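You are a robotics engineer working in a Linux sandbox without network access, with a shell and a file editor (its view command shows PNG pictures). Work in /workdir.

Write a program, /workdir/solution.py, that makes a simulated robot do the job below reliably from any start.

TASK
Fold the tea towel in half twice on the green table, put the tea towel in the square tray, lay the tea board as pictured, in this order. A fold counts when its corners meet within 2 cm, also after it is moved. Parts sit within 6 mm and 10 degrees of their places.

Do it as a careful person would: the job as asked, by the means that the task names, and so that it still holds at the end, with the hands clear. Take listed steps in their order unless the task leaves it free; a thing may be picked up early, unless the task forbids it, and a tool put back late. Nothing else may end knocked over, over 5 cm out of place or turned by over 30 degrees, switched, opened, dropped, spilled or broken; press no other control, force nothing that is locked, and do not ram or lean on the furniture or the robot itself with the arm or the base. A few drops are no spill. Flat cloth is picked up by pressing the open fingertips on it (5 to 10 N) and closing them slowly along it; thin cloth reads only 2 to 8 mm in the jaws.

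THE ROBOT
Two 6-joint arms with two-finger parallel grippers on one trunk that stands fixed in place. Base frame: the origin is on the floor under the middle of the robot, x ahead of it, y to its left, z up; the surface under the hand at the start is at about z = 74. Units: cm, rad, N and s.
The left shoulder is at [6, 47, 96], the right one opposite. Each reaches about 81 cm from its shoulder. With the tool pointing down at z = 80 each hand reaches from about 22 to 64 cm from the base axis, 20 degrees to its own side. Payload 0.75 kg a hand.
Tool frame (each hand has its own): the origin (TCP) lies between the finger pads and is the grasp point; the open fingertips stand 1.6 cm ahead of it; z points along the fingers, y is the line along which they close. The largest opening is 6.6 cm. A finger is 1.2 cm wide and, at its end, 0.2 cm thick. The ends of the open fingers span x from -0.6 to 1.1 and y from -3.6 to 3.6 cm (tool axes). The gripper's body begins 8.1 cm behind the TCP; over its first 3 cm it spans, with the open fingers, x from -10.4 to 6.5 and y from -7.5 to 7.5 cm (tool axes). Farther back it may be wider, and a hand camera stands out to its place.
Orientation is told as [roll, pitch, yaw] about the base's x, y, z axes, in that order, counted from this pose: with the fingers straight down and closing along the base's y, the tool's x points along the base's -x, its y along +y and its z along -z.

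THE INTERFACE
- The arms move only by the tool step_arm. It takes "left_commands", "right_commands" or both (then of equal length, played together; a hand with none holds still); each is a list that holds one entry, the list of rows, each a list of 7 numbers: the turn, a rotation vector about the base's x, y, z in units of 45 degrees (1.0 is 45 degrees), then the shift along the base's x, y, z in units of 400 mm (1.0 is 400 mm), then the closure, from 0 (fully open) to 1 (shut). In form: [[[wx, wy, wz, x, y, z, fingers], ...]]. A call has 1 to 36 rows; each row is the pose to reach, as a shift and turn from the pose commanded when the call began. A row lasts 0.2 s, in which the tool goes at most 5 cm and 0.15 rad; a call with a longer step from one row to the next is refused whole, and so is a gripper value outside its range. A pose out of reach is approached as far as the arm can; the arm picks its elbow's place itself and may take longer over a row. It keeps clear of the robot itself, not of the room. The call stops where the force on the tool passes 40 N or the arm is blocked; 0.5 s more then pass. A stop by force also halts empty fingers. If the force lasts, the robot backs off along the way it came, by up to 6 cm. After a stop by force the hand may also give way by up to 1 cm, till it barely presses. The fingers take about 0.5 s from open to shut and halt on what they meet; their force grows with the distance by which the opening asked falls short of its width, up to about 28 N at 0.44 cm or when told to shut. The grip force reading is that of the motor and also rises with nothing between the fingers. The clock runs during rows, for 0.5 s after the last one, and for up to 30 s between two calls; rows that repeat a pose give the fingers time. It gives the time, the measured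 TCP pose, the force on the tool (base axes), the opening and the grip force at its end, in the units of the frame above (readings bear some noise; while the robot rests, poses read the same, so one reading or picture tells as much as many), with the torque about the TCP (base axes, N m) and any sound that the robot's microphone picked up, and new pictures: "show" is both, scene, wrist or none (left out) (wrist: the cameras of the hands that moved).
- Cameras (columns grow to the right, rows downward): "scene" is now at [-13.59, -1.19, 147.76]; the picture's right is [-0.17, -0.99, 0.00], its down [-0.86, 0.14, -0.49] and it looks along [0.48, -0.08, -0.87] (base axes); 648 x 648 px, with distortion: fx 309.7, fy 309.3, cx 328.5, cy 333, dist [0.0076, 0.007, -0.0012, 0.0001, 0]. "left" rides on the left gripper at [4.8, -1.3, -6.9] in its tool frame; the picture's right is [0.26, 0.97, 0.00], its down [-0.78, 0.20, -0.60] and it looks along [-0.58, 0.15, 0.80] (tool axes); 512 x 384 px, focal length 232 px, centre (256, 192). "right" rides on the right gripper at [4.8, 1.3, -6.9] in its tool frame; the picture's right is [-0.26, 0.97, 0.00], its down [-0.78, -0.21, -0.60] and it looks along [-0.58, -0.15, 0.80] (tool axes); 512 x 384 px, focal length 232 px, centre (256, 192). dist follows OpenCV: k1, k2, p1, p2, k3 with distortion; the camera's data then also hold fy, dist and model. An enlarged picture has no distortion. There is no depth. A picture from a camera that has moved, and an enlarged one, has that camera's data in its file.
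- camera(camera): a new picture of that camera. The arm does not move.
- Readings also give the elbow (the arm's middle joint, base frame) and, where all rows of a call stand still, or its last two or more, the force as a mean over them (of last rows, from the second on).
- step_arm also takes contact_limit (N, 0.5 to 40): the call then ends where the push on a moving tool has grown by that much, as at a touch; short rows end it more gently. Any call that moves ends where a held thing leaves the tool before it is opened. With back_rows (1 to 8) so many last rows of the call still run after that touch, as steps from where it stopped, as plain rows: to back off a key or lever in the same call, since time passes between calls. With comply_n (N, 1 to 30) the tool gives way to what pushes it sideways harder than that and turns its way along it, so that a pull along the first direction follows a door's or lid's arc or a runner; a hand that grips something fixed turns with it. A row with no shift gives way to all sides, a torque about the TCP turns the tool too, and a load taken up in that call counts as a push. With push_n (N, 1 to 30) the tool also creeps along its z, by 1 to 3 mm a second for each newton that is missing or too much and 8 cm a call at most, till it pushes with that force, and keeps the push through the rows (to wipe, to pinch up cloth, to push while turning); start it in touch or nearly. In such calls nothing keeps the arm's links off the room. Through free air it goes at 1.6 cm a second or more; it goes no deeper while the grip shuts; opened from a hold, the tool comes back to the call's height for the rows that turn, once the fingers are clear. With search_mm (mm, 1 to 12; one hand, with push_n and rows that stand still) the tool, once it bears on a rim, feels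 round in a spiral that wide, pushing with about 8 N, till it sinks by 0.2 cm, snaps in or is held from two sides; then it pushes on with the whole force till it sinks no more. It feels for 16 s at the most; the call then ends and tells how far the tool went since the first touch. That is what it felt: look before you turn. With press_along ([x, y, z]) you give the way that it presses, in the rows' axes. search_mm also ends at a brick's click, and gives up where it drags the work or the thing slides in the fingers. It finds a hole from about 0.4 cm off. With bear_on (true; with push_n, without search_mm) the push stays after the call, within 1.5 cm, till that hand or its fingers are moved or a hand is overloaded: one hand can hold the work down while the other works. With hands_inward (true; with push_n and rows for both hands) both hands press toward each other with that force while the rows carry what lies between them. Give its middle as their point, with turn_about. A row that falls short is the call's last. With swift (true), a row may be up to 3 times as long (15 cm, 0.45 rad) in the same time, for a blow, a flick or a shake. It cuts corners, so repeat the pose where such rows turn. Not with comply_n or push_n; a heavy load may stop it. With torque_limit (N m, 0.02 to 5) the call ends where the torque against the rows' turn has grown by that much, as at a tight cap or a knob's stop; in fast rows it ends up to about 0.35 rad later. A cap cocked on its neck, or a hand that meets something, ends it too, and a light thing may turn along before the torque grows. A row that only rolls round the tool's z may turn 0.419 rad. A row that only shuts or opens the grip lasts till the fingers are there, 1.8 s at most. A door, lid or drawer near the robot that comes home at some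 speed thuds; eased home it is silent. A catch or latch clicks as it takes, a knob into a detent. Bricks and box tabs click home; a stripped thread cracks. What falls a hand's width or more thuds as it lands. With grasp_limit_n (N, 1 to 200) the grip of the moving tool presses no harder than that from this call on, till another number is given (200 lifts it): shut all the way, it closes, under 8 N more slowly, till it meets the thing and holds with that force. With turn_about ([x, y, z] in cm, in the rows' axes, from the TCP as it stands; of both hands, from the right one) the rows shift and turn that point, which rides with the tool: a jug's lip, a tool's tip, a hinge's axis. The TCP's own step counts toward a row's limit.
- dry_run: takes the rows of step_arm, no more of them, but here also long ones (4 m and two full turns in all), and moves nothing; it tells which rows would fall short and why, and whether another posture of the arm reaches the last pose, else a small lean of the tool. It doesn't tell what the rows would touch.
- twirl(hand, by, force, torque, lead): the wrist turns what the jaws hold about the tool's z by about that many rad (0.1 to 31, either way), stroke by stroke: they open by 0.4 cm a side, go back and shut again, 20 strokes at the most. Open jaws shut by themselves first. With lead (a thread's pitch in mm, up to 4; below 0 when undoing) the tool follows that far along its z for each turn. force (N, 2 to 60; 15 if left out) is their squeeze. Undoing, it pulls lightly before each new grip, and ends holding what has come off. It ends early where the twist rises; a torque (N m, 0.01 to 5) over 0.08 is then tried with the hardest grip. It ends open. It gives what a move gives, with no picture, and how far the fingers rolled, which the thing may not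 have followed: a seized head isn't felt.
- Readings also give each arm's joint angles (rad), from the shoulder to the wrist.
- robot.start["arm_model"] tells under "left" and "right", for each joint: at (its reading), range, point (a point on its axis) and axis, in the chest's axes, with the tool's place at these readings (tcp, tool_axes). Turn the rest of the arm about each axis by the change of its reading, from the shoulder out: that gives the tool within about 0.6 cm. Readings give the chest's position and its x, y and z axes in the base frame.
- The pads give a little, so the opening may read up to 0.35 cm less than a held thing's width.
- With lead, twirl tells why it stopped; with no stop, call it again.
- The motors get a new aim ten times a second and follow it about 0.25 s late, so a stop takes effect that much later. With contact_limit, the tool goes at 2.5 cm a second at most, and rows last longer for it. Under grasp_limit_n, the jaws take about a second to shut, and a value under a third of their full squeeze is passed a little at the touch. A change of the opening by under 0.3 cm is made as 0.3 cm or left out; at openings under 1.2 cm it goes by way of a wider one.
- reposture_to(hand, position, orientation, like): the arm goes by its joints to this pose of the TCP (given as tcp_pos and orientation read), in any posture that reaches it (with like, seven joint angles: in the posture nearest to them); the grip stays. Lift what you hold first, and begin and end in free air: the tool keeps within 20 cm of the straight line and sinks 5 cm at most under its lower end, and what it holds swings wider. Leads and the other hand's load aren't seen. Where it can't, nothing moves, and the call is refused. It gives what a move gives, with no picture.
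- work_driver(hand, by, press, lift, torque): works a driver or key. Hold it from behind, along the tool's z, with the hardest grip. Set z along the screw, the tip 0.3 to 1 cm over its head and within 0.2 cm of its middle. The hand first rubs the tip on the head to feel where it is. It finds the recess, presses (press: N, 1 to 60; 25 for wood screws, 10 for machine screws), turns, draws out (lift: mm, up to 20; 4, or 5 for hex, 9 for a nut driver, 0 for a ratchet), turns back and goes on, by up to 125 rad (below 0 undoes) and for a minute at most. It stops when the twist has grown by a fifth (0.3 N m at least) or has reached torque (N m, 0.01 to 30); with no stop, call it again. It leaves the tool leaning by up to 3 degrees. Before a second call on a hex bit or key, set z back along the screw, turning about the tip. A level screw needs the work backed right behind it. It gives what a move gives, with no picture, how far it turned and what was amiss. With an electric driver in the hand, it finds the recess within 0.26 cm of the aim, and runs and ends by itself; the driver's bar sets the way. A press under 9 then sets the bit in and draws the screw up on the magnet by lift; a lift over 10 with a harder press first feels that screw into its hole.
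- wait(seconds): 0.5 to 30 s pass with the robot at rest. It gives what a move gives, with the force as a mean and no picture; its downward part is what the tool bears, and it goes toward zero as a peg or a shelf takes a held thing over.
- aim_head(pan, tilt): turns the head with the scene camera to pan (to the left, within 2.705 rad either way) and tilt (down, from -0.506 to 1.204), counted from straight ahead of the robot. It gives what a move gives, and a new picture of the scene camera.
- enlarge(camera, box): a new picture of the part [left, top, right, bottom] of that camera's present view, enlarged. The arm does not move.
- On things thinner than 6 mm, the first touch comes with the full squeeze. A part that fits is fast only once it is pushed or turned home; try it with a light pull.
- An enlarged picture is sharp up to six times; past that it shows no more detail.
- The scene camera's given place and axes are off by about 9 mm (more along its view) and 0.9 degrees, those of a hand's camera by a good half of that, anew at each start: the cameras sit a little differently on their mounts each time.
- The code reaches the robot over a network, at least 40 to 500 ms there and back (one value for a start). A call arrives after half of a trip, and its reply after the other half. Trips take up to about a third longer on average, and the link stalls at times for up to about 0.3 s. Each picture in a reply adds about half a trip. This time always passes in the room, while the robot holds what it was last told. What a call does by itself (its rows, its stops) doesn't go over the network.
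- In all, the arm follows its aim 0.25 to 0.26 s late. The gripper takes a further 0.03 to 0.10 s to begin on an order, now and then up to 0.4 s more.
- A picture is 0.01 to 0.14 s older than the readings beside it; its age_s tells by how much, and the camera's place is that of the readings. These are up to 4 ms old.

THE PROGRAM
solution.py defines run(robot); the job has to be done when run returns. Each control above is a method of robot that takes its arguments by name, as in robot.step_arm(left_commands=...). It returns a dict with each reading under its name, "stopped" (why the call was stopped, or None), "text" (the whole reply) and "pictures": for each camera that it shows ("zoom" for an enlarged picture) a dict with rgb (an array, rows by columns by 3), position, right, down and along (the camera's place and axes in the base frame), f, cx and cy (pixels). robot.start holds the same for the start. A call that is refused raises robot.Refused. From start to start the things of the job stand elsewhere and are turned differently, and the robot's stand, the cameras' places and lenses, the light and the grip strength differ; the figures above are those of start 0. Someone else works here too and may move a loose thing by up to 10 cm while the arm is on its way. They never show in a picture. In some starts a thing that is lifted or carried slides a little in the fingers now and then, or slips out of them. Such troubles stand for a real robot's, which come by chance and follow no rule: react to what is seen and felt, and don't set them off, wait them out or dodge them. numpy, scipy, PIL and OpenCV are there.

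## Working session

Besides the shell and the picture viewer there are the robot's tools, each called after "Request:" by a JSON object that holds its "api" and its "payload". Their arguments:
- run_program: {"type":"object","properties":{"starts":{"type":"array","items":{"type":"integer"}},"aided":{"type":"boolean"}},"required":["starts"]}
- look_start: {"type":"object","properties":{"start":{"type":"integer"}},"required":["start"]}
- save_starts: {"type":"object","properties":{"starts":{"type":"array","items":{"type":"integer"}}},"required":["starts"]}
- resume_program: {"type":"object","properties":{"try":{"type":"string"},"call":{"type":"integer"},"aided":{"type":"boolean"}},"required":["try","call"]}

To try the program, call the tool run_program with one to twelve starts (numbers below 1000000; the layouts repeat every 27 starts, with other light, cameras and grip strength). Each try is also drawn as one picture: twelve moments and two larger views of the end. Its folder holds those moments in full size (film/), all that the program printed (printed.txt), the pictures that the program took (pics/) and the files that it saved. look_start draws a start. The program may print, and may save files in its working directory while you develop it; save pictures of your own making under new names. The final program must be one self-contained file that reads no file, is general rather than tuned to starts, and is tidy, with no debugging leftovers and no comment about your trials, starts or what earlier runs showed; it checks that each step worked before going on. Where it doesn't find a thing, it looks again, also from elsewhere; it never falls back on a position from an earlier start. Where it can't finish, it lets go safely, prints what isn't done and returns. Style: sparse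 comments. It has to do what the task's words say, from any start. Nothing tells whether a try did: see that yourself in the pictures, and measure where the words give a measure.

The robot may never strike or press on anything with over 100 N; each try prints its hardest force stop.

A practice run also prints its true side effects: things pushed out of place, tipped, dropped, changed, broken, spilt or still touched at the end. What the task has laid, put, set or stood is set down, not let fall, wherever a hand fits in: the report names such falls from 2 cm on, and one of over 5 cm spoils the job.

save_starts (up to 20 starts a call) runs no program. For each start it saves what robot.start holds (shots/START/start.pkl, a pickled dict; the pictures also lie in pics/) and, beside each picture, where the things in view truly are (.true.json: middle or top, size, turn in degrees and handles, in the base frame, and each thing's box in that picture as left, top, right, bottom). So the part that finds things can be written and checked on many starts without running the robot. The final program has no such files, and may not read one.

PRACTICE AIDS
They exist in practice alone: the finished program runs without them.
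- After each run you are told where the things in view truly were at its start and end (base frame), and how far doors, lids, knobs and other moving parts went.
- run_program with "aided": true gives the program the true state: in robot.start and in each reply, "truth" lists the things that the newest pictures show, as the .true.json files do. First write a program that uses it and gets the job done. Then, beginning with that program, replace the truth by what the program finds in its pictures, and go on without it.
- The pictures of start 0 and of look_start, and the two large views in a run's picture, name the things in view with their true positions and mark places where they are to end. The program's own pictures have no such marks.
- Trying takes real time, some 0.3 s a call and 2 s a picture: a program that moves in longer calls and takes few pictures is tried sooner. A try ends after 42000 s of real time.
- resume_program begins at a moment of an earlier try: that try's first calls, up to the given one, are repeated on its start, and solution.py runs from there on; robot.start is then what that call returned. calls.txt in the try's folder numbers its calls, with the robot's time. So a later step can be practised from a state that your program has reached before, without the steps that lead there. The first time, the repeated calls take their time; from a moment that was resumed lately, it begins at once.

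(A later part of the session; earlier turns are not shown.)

View /workdir/pics/a.png

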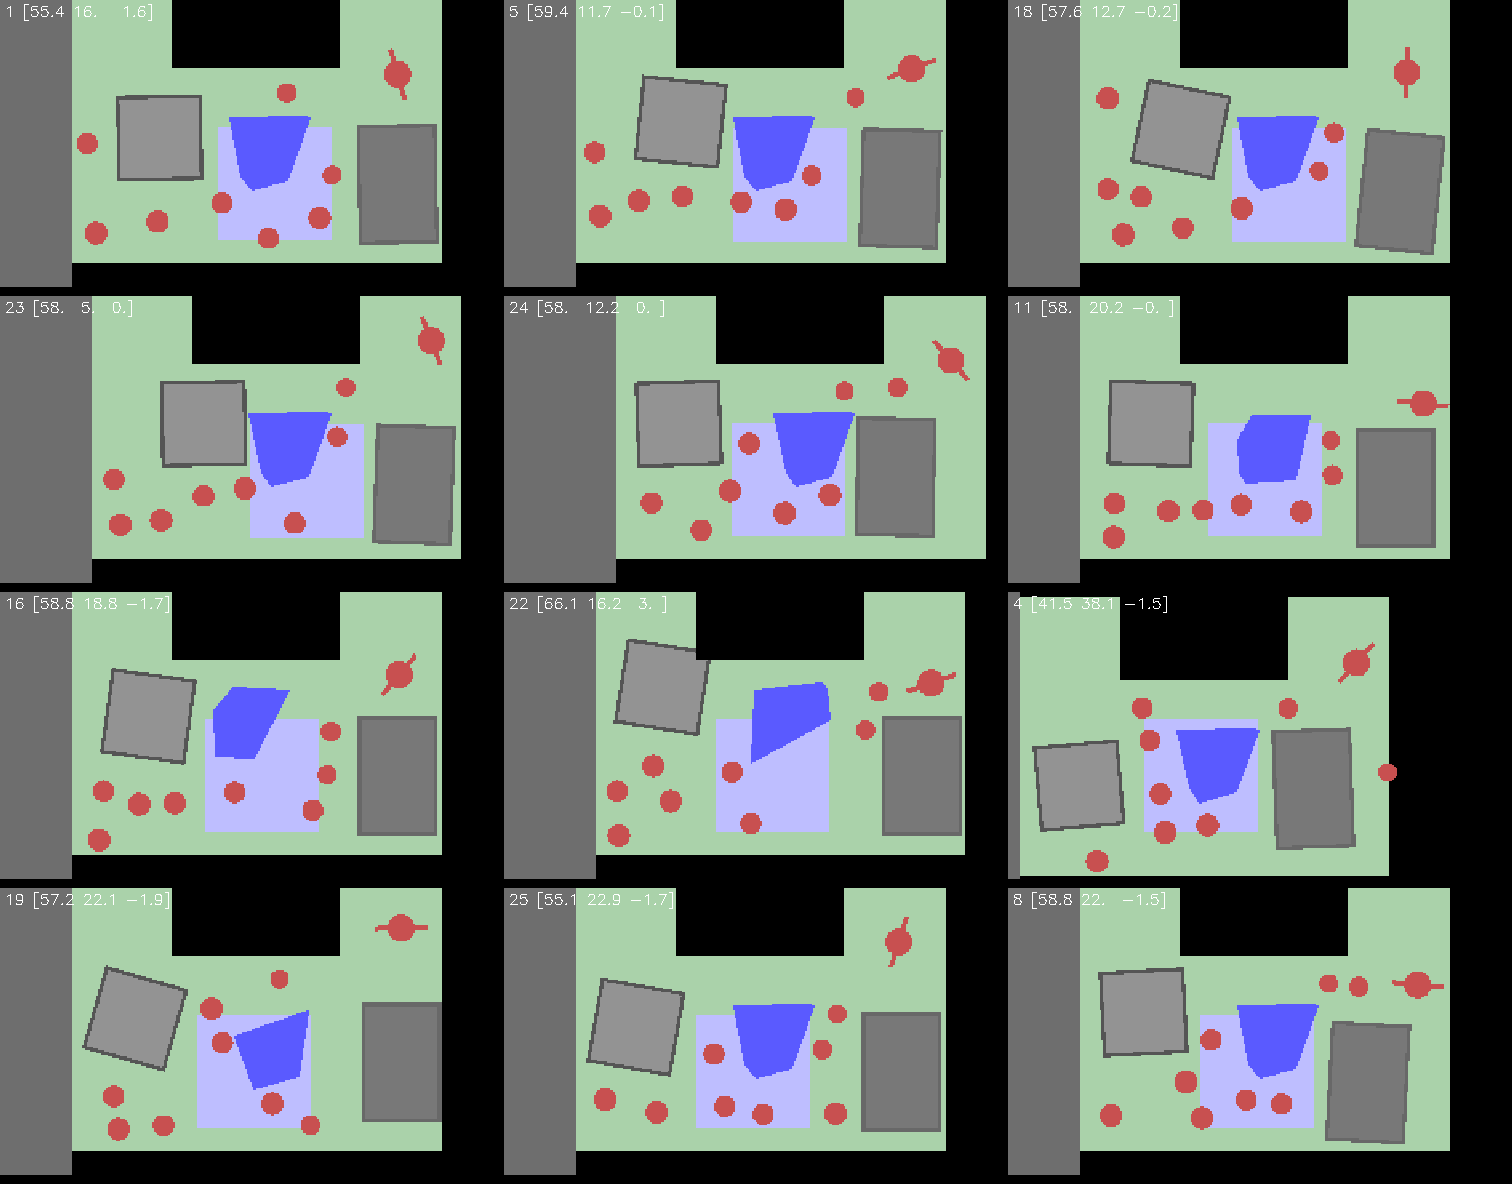

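```bash
cd /workdir; ls; wc -l src/*.py; cat build.sh
```

```text
L.py
all27.py
all27.txt
all27b.txt
an60.py
body.py
body2.py
body3.py
build.sh
calfit.py
calmod.py
calmod2.py
calplan.py
calrep.py
col.py
cv.py
d1.py
d10.py
d11.py
d12.py
d13.py
d14.py
d15.py
d16.py
d17.py
d18.py
d19.py
d2.py
d20.py
d21.py
d22.py
d23.py
d24.py
d25.py
d3.py
d4.py
d5.py
d6.py
d7.py
d8.py
d9.py
data
det.py
dry.py
dry2.py
e1.py
ed.py
exp
f1log.py
f1v.py
f2.sh
f2abs.py
f2log.py
fake.py
ff.py
fl.py
fr.py
fz.py
kin.py
kinfit.py
last.sh
lay.py
lg.sh
log.txt
mont.py
names.py
obs.pkl
off.py
p.py
pick.py
pics
plans.py
potp.py
prof.py
pv.pkl
pv.py
r.sh
runs
sc.py
seq.py
sh.py
shots
show_truth.py
sight.pkl
slots
solution.py
spv.py
sq.py
src
src_078
src_079
src_080
src_083
start0
sv.py
t.py
tl.py
tp.py
tp2.py
tp3.py
tp4.py
tv.py
var.txt
vis.py
wl.py
wm.py
wm2.py
wm3.py
zones.py
zz.py
   462 src/a_core.py
   195 src/b_board.py
   175 src/c_things.py
   188 src/d_scene.py
   169 src/e_porter.py
   383 src/f_hands.py
   208 src/g_cloth.py
   913 src/h_folder.py
    41 src/i_main.py
  2734 total
#!/bin/bash
# build.sh            -> final; build.sh exp/eN.py -> with dev hooks
cd /workdir
if [ -z "$1" ]; then cat src/*.py > solution.py; else cat src/*.py exp/dev.py "$@" > solution.py; fi
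python3 -c "import ast;ast.parse(open('solution.py').read())"
```

```bash
cd /workdir; sed -n 1,470p src/h_folder.py
```

```text
# ---------------------------------------------------------------- handling the towel

PAD = np.array([0.5, 0.0, TIP])
SIDE = {"left": 1, "right": -1}
AHEAD = np.array([1.0, 0.0])
PRESSING = {"press_along": [0, 0, -1]}
PITCHES = np.radians([0, 12, 22, 30, 36, 42, 48, 54, -12, -22, -30])
DRIFT = 0.6
INSET = 3.6
RIDGE_INSET, FLAP, TRAY_FLAP = 1.9, 2.8, 5.3
OUTSIDE, DEPTH, TRAY_DEPTH = -1.5, 2.0, 2.4
HIDDEN = {"left": 0.6, "right": 0.0}
SHRINK = 0.6
SCOOP_ROLL, SCOOP_JAWS = 1.45, 3.8
SCOOP_PITCHES = {0.75: 0.0, 0.7: 0.1, 0.65: 0.2, 0.85: 0.4, 0.6: 0.8, 0.55: 1.6, 0.5: 3.0}
# The steps of turning an end over, as (part of the way, height, pitch, roll), and changes to them with their costs.
TURN = np.array([[0.08, 2.8, 0.78, 1.6], [0.28, 6.5, 1.05, 2.2], [0.48, 9.9, 1.2, 3.1], [0.68, 9.2, 1.2, 3.7],
                 [0.87, 6.0, 1.0, 4.0], [0.96, 3.4, 0.85, 4.15], [1.0, 1.6, 0.78, 4.2]])
DODGES = sorted((1.5 * rise + 4 * abs(pitch) - 4 * roll, (0, rise, pitch, roll))
                for rise, pitch, roll in product((0, 0.8, 1.6), (0, -0.1, 0.1, -0.2, 0.2, -0.35), (0, -0.3)))
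TWIST = 1.9


def touching(point, axes):
    return point - axes @ PAD, axes


def holding(hand, xy, height, yaw, lean=np.zeros(2)):
    """The pose with the fingertips at a point, leant along a vector and as much farther out as the reach needs."""
    point = at(xy, TABLE + height)
    leans = lean + np.arange(0, 1.3, 0.01)[:, None] * heading(bearing(hand, point))
    fingers = at(unit(leans) * np.sin(norm(leans))[:, None], -np.cos(norm(leans)))
    stretch = norm(point - (HAND_LENGTH + TIP) * fingers - SHOULDER[hand])
    lean = leans[np.argmin(np.maximum(stretch - 2 * norm(leans), 56.6))]
    return touching(point, tool(yaw, norm(lean), angle_of(lean)))


def clamping(xy, height, yaw, pitch, roll):
    """The pose with the shut fingertips at a point, pointing along the yaw and rolled about themselves."""
    axes = tool(yaw, pitch, yaw) @ rz(roll)
    return at(xy, TABLE + height) - TIP * axes[:, 2], axes


def hand_gap(step):
    left, right = (position + gripper_points(4.0)[0] @ axes.T for position, axes in step.values())
    return cdist(left, right).min()


def inward_lean(span):
    """How far two hands have to lean toward each other to pinch a span apart without touching."""
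    return np.clip(1.0 - 0.034 * span, 0.25, 0.75)


def blend(first, last, part):
    return first + part * (last - first)


def cheapest(ways):
    """Of ways that begin with their cost, the first that costs least."""
    return min(ways, key=lambda way: way[0])


def folded(middle, length):
    """The corners of the folded towel lying straight ahead: near left, near right, far right, far left."""
    return middle + SQUARE[[1, 2, 3, 0]] * [length, TOWEL / 2]


def lengthwise(corners):
    return unit(corners[2:].mean(0) - corners[:2].mean(0))


def mirrored(point, corners):
    """Where a point near the near end comes to lie when that end is laid on the far one."""
    near_left, near_right, far_right, far_left = corners
    near, far = unit(near_right - near_left), unit(far_right - far_left)
    return far_left + ((point - near_left) @ near) * far - ((point - near_left) @ left_of(near)) * left_of(far)


def turning(hand, grip, start, corners, steps):
    """The poses of a hand that turns the near end over like a page; it comes down farther out, its other side up."""
    end = mirrored(start, corners) + [-0.8, 0.1 + 0.5 * SIDE[hand]]
    spin = wrap(angle_of(mirrored(start + heading(grip.yaw), corners) - mirrored(start, corners)) - grip.yaw)
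    return [clamping(blend(start, end, part), height, grip.yaw + spin * part, pitch, -SIDE[hand] * roll)
            for part, height, pitch, roll in steps]


def headroom(swept):
    """How tall a thing may be at each place of the table while the hands go through some poses."""
    points = np.vstack([position + gripper_points(SCOOP_JAWS)[0] @ axes.T for position, axes in swept])
    lowest = np.full(MAP.shape, 99, np.float32)
    np.minimum.at(lowest, MAP.index(points), points[:, 2] - TABLE - 1.3)
    return cv2.erode(lowest, disc(2.4 / MAP.step))


@dataclass
class Grip:
    """A place to pinch the cloth. The fingers close across the yaw and lean along it."""
    xy: np.ndarray
    yaw: float
    pitch: float = 0.0
    tilt: float = 0.0
    floor: float = TABLE
    roll: float = 0.0

    def pose(self, height=0.0):
        axes = turn(self.tilt * at(heading(self.yaw), 0.0)) @ tool(self.yaw, self.pitch, self.yaw) @ rz(self.roll)
        return touching(at(self.xy, self.floor + height + 0.6 * abs(np.sin(self.pitch))), axes)

    @property
    def lean(self):
        return self.pitch * heading(self.yaw)

    def moved(self, shift):
        return replace(self, xy=self.xy + shift)

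    def inside(self, hand, depth):
        """The place of a finger in the arch that this grip has raised, some way inside the border."""
        return self.xy + (depth - RIDGE_INSET) * heading(self.yaw) - 0.2 * SIDE[hand] * left_of(heading(self.yaw))

    def scooping(self, hand, depth, width):
        """This grip rolled over its far finger, which then lies on the table in line with the arch."""
        rolled = replace(self, roll=-SIDE[hand] * SCOOP_ROLL)
        middle = at(self.inside(hand, depth), TABLE - 0.3) + rolled.pose()[1] @ (PAD - [0, SIDE[hand] * width / 2, TIP])
        return replace(rolled, xy=middle[:2], floor=middle[2])


@dataclass
class Page:
    """A hand's part in the second fold: its grips that gather, enter and clamp, and its steps that turn the end over."""
    gather: Grip
    entry: Grip
    end: Grip
    steps: np.ndarray

    def sweep(self, hand, corners):
        scoops = [grip.scooping(hand, depth, SCOOP_JAWS).pose() for grip, depth in ((self.entry, OUTSIDE), (self.entry, DEPTH), (self.end, DEPTH))]
        return [self.gather.pose(), *scoops, *turning(hand, self.end, self.end.xy, corners, self.steps)]


def poses(grips, height=0.0):
    return {hand: grip.pose(height) for hand, grip in grips.items()}


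def together(left, right, gap=2.8):
    """Join the costed grips of two hands into pairs that keep clear of each other, the best first."""
    pairs = sorted(((a + b, {"left": one, "right": two}) for a, one in left for b, two in right), key=lambda pair: pair[0])
    return (pair for pair in pairs if hand_gap(poses(pair[1])) > gap)


class Folder:
    """Spreads the towel, folds it twice and lays it in the tray."""

    def __init__(self, rig, scene, porter):
        self.rig, self.scene, self.porter = rig, scene, porter
        self.place = scene.folding_place()
        self.map_room(scene.loose)
        self.strip, self.square, swept = self.plan_places()
        elbow_room = np.array([self.place[0] - 7, max(self.place[1], -5), 0])
        bare = within(at(self.place, 0.0), FOLDING_SIZE, MAP.xy) | within(elbow_room, np.array([22, 30]), MAP.xy)
        self.headroom = np.where(bare, 0, headroom(swept))

    def plan_places(self):
        """Where the towel lies best when folded once and twice, and the poses that the hands go through there."""
        grid = Grid((self.edge + TOWEL / 2 + 0.5, self.place[1] - 8), (self.place[0] + 2, self.place[1] + 11), 1.25)
        costs = np.array([[min(self.plan_turning(folded(xy, TOWEL))[0] + self.crowding(at(xy, 0.0), (TOWEL - 1, TOWEL / 2 - 1)), 30)
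                           for xy in row] for row in grid.xy])
        costs += ndimage.gaussian_filter(costs, 1.0, mode="constant", cval=15)
        strip = grid.peak(-costs - 0.3 * norm(grid.xy - self.place + [2.3, 0]))
        squares = strip + TOWEL / 4 * AHEAD + Grid((-12, -6), (1, 7), 3).xy.reshape(-1, 2)
        square = min(squares, key=lambda xy: 0.3 * norm(xy - strip - TOWEL / 4 * AHEAD) + self.crowding(at(xy, 0.0), (TOWEL / 2,) * 2)
                     + sum(min(self.plan_taking(folded(xy + [1, miss], TOWEL / 2))[0], 15) for miss in (-1.5, 1.5)))
        pages, (_, grip, helper) = self.plan_turning(folded(strip, TOWEL))[1], self.plan_taking(folded(square, TOWEL / 2))
        if not (pages and helper):
            raise Trouble("there is no room to fold the towel")
        swept = [pose for hand in HANDS for pose in pages[hand].sweep(hand, folded(strip, TOWEL))]
        return strip, square, swept + [helper.pose(), *(grip.scooping("left", depth, SCOOP_JAWS).pose() for depth in (OUTSIDE, TRAY_DEPTH))]

    def prepare(self):
        """Look over the table, clear the folding place and see how the towel lies."""
        self.scene.survey()
        self.porter.clear(self.headroom)
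        self.map_room()
        if not self.scene.towel.any():
            raise Trouble("the towel is not in sight")
        outline = MAP.outline(self.scene.towel)
        return self.look(outline, floor=self.scene.floor(outline.mean(0)))

    def map_room(self, without=()):
        heights = self.scene.heights(without, towel=0)
        self.room = Room(heights)
        self.free = MAP.distance_to((heights > TABLE) | ~self.scene.ground)
        self.edge = self.scene.front_edge(self.place[1])

    def crowding(self, place, size):
        """What it costs to let the towel cover a rectangle that comes near other things or the table's edge."""
        return 8 * max(0, 1.5 - self.free[within(place, np.array(size), MAP.xy)].min()) ** 2

    def look(self, points, margin=3.0, floor=TABLE):
        view = self.rig.look("scene", at(points, floor), margin)
        middle = (np.min(points, 0) + np.max(points, 0)) / 2
        return Cloth(view, middle, floor, grown(self.scene.pixels_of_things(view), 3), self.scene.ground)

    def effort(self, steps, opening=4.0, apart=2.4, twist=1.0):
        """What a series of poses of one or both hands costs; infinite if one is blocked or out of reach."""
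        worst = max(strain(hand, *pose, twist) for step in steps for hand, pose in step.items())
        if worst > 1:
            return np.inf
        spare = min(self.room.spare(*pose, opening) for step in steps for pose in step.values())
        gap = min(hand_gap(step) for step in steps) if len(steps[0]) == 2 else np.inf
        if spare < 0.1 or gap < apart:
            return np.inf
        return 1.5 * worst ** 2 + 3 * max(0, 1 - spare) + 0.5 * max(0, 4 - gap)

    def grips_at(self, hand, xy, yaw, turns=(0.0,), pitches=PITCHES, tilt=0.0, floor=TABLE):
        """The ways to pinch at a point with their costs, the best first."""
        grips = [(Grip(xy, yaw + turned, pitch, tilt, floor), 1.5 * abs(turned) + abs(pitch)) for turned in turns for pitch in pitches]
        ways = [(cost + self.effort([{hand: grip.pose()}]), grip) for grip, cost in grips]
        return sorted((way for way in ways if way[0] < np.inf), key=lambda way: way[0])

    def follow(self, steps, **options):
        """Go through poses; tells whether that went undisturbed."""
        return not self.rig.move({hand: [(*step[hand], None) for step in steps] for hand in steps[0]}, **options)

    def lift(self, steps):
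        """Go through poses after a pinch. The first one takes the pressure off, so that the others are met."""
        return self.follow(steps[:1], speed=1.5) and self.follow(steps[1:], speed=2.5, spin=0.09)

    def tips(self, hand):
        position, axes = self.rig.pose(hand)
        return position + axes @ PAD

    def holds(self, hand):
        return self.rig.closure[hand] == 1 and 0.08 < self.rig.opening(hand) < 2.0

    def hover(self, grips, width):
        near = all(norm(self.rig.position(hand) - grip.pose()[0]) < 8 for hand, grip in grips.items())
        self.rig.move({hand: [(*grip.pose(height), width) for height in (15, 4)[near:]] for hand, grip in grips.items()})

    def press(self, grips, push):
        """Bring the fingertips down on the cloth; tells whether nothing was in the way."""
        aims = {hand: replace(grip, xy=grip.xy - DRIFT * heading(bearing(hand, grip.xy))) for hand, grip in grips.items()}
        if not all(self.follow([poses(aims, height)], rows=2) for height in (2, 0.7)):
            return False
        self.rig.move({hand: [(None, None, None)] for hand in grips}, rows=5, push_n=push, **PRESSING)
        return all(self.tips(hand)[2] < grip.floor + 2.6 for hand, grip in grips.items())

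    def press_true(self, grips, push):
        """Press on the cloth, again with a better aim if the fingertips came down beside their places."""
        rig, aims = self.rig, dict(grips)
        for left in (2, 1, 0):
            if not self.press(aims, push):
                return False
            misses = {hand: self.tips(hand)[:2] - grips[hand].xy for hand in aims}
            aims = {hand: replace(aim, xy=aim.xy - 0.8 * misses[hand]) for hand, aim in aims.items()
                    if np.hypot(misses[hand] @ left_of(heading(aim.yaw)), 0.5 * misses[hand] @ heading(aim.yaw)) > 0.22}
            if not aims or not left:
                return True
            self.follow([{hand: (rig.position(hand) + 3 * UP, rig.axes(hand)) for hand in aims}], rows=2)

    def gather(self, grips, narrow):
        """Press the open fingertips on the cloth and close them part way; gives the grips on the arch that this raises."""
        rig = self.rig
        self.hover(grips, JAW)
        if not self.press_true(grips, 6.0):
            return None
        before = {hand: self.tips(hand)[:2] for hand in grips}
        rig.move({hand: [(None, None, narrow)] for hand in grips}, rows=5, push_n=6.0, grasp_limit_n=200, **PRESSING)
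        return {hand: replace(grip, xy=grip.xy + self.tips(hand)[:2] - before[hand]) for hand, grip in grips.items()}

    def pinch(self, grips, width, least=0.08, attempts=3):
        """Press the open fingertips on the cloth and close them, till they hold at least some thickness."""
        rig = self.rig
        self.hover(grips, width)
        empty = grips
        for attempt in range(attempts):
            if not self.press(empty, 6.0 + attempt):
                return False
            for _ in range(3):
                if not rig.move({hand: [(None, None, 0.0)] for hand in empty}, rows=int(2 + 1.2 * width), push_n=6.0 + attempt, grasp_limit_n=200, **PRESSING):
                    break
            empty = {hand: grip for hand, grip in empty.items() if not self.holds(hand) or rig.opening(hand) < least}
            if not empty:
                break
            rig.move({hand: [(rig.position(hand) + 3 * UP, None, None), (None, None, width + 0.4 * (attempt + 1))]
                      for hand in empty}, rows=2)
        return not empty

    def release(self, hands, width=3.0, sweep=np.zeros(2)):
        """Open the fingers, moving by sweep meanwhile, and take the hands away."""
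        rig = self.rig
        dips = {hand: width / 2 * abs(rig.axes(hand)[2, 1]) for hand in hands}
        rig.move({hand: [(rig.position(hand) + at(sweep, dips[hand]), None, width)] for hand in hands}, rows=4)
        self.leave(hands)

    def unpinch(self, sweep):
        """Open the fingers while they press on the cloth and sweep on, which irons out what they held."""
        rig = self.rig
        ends = {hand: rig.position(hand) + at(sweep, 0.0) for hand in HANDS}
        low = [hand for hand in HANDS if self.tips(hand)[2] < TABLE + 2
               and self.room.spare(ends[hand] - (self.tips(hand)[2] - TABLE - 0.5) * UP, rig.axes(hand), 4.0) > 0.3]
        if len(low) < 2:
            rig.move({hand: [(None, None, 3.0)] for hand in HANDS if hand not in low}, rows=4)
        if low:
            rig.move({hand: [(None, None, None)] for hand in low}, rows=4, push_n=3.0, **PRESSING)
            rig.move({hand: [(ends[hand] + (rig.position(hand) - ends[hand]) * UP, None, 4.0)] for hand in low},
                     rows=6, push_n=3.0, **PRESSING)
        self.leave(HANDS)

    def leave(self, hands):
        rig = self.rig
        rig.move({hand: [(rig.position(hand) + 3 * UP - 3 * rig.axes(hand)[:, 2], None, None)] for hand in hands}, rows=2)
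        rig.park()

    def put_down(self):
        """Lay down whatever the hands still hold, on the folding place."""
        rig = self.rig
        hands = [hand for hand in HANDS if self.holds(hand)]
        if len(hands) == 1 and self.tips(hands[0])[2] > TABLE + 8:
            rig.park([other(hands[0])])
            return self.trail(hands[0])
        if hands:
            rig.move({hand: [(rig.position(hand) - max(self.tips(hand)[2] - TABLE - 2, 0) * UP, None, None)]
                      for hand in hands}, speed=2.5)
        return self.release(HANDS)

    # ------------------------------------------------------------ spreading

    def fetch(self, cloth):
        """Press on the crumpled towel and slide it to where both hands reach all round it."""
        goal = np.array([self.place[0] + 1, np.clip(0, self.place[1] - 5, self.place[1] + 5)])
        ways = [(cost + self.effort([{hand: replace(grip, xy=goal).pose()}]), hand, grip) for hand in HANDS
                for cost, grip in self.grips_at(hand, cloth.middle, bearing(hand, cloth.middle), (0.0, -0.3, 0.3))[:4]]
        cost, hand, grip = min(ways, key=lambda way: way[0], default=(np.inf,) * 3)
        if cost == np.inf or norm(goal - cloth.middle) < 4:
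            return False
        self.hover({hand: grip}, JAW)
        if self.press({hand: grip}, 3.0):
            self.rig.go(hand, at(goal - cloth.middle, 0.0) + self.rig.position(hand), speed=1.0, push_n=3.0, **PRESSING)
        self.leave([hand])
        return True

    def trail(self, hand):
        """Let the towel hang from one hand and draw it out across the folding place."""
        yaw = bearing(hand, self.place)
        strokes = []
        for nearer, direction in product((0, 4, 8), heading(np.arange(0.4, 6.3, np.pi / 4))):
            middle = self.place + [-nearer / 2, SIDE[hand] * nearer]
            stroke = [{hand: holding(hand, middle + along * direction, height, yaw)}
                      for along, height in ((-12, 38), (-12, 38), (-9, 29), (-1, 19), (7, 9), (11, 4), (11, 1.5))]
            strokes.append((self.effort(stroke) + 0.5 * nearer, stroke))
        if self.follow([{hand: holding(hand, blend(self.tips(hand)[:2], self.place, 0.5), 37, yaw)}], speed=3):
            self.follow(cheapest(strokes)[1], speed=2.2)
        self.release([hand])

    def spread_by_one(self, cloth, attempt):
        """Draw the towel out by a corner, or by what looks most like one."""
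        ways = []
        for index, bend, match in cloth.tips:
            xy = cloth.outline[index] + (4.5 if match > 0.9 else 2.5) * left_of(cloth.tangents[index])
            for hand in HANDS:
                for cost, grip in self.grips_at(hand, xy, bearing(hand, xy), (0.0, -0.6, 0.6))[:1]:
                    ways.append((0.1 * cost - match - 0.1 * bend - 0.3 * (match > 0.9), hand, grip))
        if not ways:
            raise Trouble("the towel is out of reach")
        _, hand, grip = sorted(ways, key=lambda way: way[0])[attempt % 3 % len(ways)]
        if self.pinch({hand: grip}, 3.6):
            above = holding(hand, blend(grip.xy, cloth.middle, 0.6), 18, grip.yaw, grip.lean)
            self.follow([{hand: grip.pose(4)}, {hand: above}], speed=2.5)
        self.put_down()

    def hanging(self, ahead, height, span, tilt=0.0):
        """Both hands holding the towel across the folding place, some way ahead of its middle."""
        return {hand: holding(hand, self.place + [ahead, side * span / 2], height, -side * np.pi / 2,
                              [tilt, -side * inward_lean(span)]) for hand, side in SIDE.items()}

    def lifting(self, grips, middle):
        """From the pinches up to where the towel hangs free, across the folding place."""
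        centre = (grips["left"].xy + grips["right"].xy) / 2
        chord = grips["left"].xy - grips["right"].xy
        span, spin = norm(chord) - 0.6, wrap(np.pi / 2 - angle_of(chord))
        steps = [poses(grips, 3)]
        for xy, height, part in ((blend(centre, middle, 0.3), 10, 0.05), (blend(centre, middle, 0.7), 18, 0.2),
                                 (blend(middle, self.place, 0.2), 24, 0.4), (blend(middle, self.place, 0.5), 28, 0.6),
                                 (blend(middle, self.place, 0.8), 30, 0.8), (self.place, 30, 1.0)):
            across = heading(angle_of(chord) + part * spin)
            steps.append({})
            for hand, side in SIDE.items():
                grip = grips[hand]
                yaw = grip.yaw + part * (spin + wrap(-side * np.pi / 2 - spin - grip.yaw))
                lean = blend(grip.lean, -side * inward_lean(span) * across, min(1, 2 * part))
                steps[-1][hand] = holding(hand, xy + side * span / 2 * across, height, yaw, lean)
        return steps

    def raised(self, step):
        """A step with each hand lifted a little where it would touch something."""
        rises = np.arange(0, 3.6, 0.5)
        return {hand: (position + next((rise for rise in rises if self.room.spare(position + rise * UP, axes, 3.0) > 0.3), 0) * UP, axes)
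                for hand, (position, axes) in step.items()}

    def laying(self, span, sense):
        """The cost and the poses of a stroke that lays the hanging towel down, as long as the hands reach.

        Coming down, the hands point onward and go back a little, so that the hem does not get under the towel.
        """
        drop = TOWEL - INSET - 1.7
        parts = np.array([0, 0, 0.04, 0.17, 0.35, 0.58, 0.78, 0.9, 1.03, 1.02, 0.96])
        heights = (drop + 5, drop + 5, drop + 2.8, drop, drop - 3.7, drop - 8.2, 10.5, 7.5, 4.2, 2.2, 0.9)
        tilts = sense * np.array([0, 0, 0, 0, 0, 0.15, 0.35, 0.55, 0.7, 0.65, 0.1])
        edge = self.edge - self.place[0]
        ends = sense * np.array([-17, 9.3])
        best = np.inf, None
        for shift, share in product((0, 1.5, 3, 4.5, 7, 10), (1.0, 0.5)):
            first, last = np.maximum(ends - shift, np.minimum(ends, edge + (0.5 if sense > 0 else 8.5)))
            level = [self.hanging(ahead, height, span, tilt)
                     for ahead, height, tilt in zip(blend(first, last, parts), heights, share * tilts)]
            steps = list(map(self.raised, level))
            cost = self.effort(steps, 3.0) + 0.2 * shift + 0.6 * (np.ptp(ends) - abs(last - first)) + 3 * (1 - share)
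            cost += 0.6 * sum(steps[-1][hand][0][2] - level[-1][hand][0][2] for hand in HANDS)
            best = (cost, steps) if cost < best[0] else best
            if best[0] < 0.2 * shift + 1.5:
                break
        return best

    def plan_spreading(self, cloth, flip=False, crosswise=0.0):
        """The best way to lift the towel with both hands: the grips, the sense of the stroke, whether it is taut."""
        @cache
        def ways(hand, index, sector):
            xy = cloth.outline[index] + INSET * left_of(cloth.tangents[index])
            return self.grips_at(hand, xy, sector * 0.05, (0.0, -0.25, 0.25, -0.5, 0.5))[:16]

        strokes = {sense: self.laying(18.0, sense)[0] + 2.5 * (sense < 0) for sense in (1, -1)}
        best, plan = -np.inf, None
        for worth, first, second, taut in islice(cloth.pairs(crosswise), 120):
            if worth < best + 2:
                break
            along = angle_of(cloth.outline[second] - cloth.outline[first])
            yaws = along + np.clip(wrap(angle_of(cloth.tangents[[first, second]]) - along), -0.5, 0.5) + [0, np.pi]
            for side, hands in ((1, HANDS[::-1]), (-1, HANDS)):
                if side * np.sin(along) < -0.35:
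                    continue
                sense = -side if flip else side
                choices = {hand: ways(hand, index, round(yaw / 0.05)) for hand, index, yaw in zip(hands, (first, second), yaws)}
                for cost, grips in islice(together(**choices), 3):
                    cost += self.effort(self.lifting(grips, cloth.middle), 0.5) + strokes[sense] - min(strokes.values())
                    if worth - cost > best:
                        best, plan = worth - cost, (grips, sense, taut)
        return plan

    def span(self):
        return norm(self.tips("left") - self.tips("right"))

    def stretch(self):
        """Draw the hands apart till the cloth between them holds them back."""
        span = self.span()
        while span < 23 and all(map(self.holds, HANDS)):
            before = span
            stopped = not self.follow([self.hanging(0, 30, span + 2)], rows=3)
            span = self.span()
            if stopped or span < before + 1.0:
                return span - 1.0
        return span

    def spread_by_two(self, cloth, grips, sense, taut):
        """Lift the towel with both hands and lay it down in one stroke that smooths it."""
        if self.pinch(grips, 3.4) and self.lift(self.lifting(grips, cloth.middle)):
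            _, stroke = self.laying(self.span() if taut else self.stretch(), sense)
            if stroke and all(map(self.holds, HANDS)) and self.follow(stroke, speed=2.2):
                return self.unpinch(3.0 * sense * AHEAD)
```

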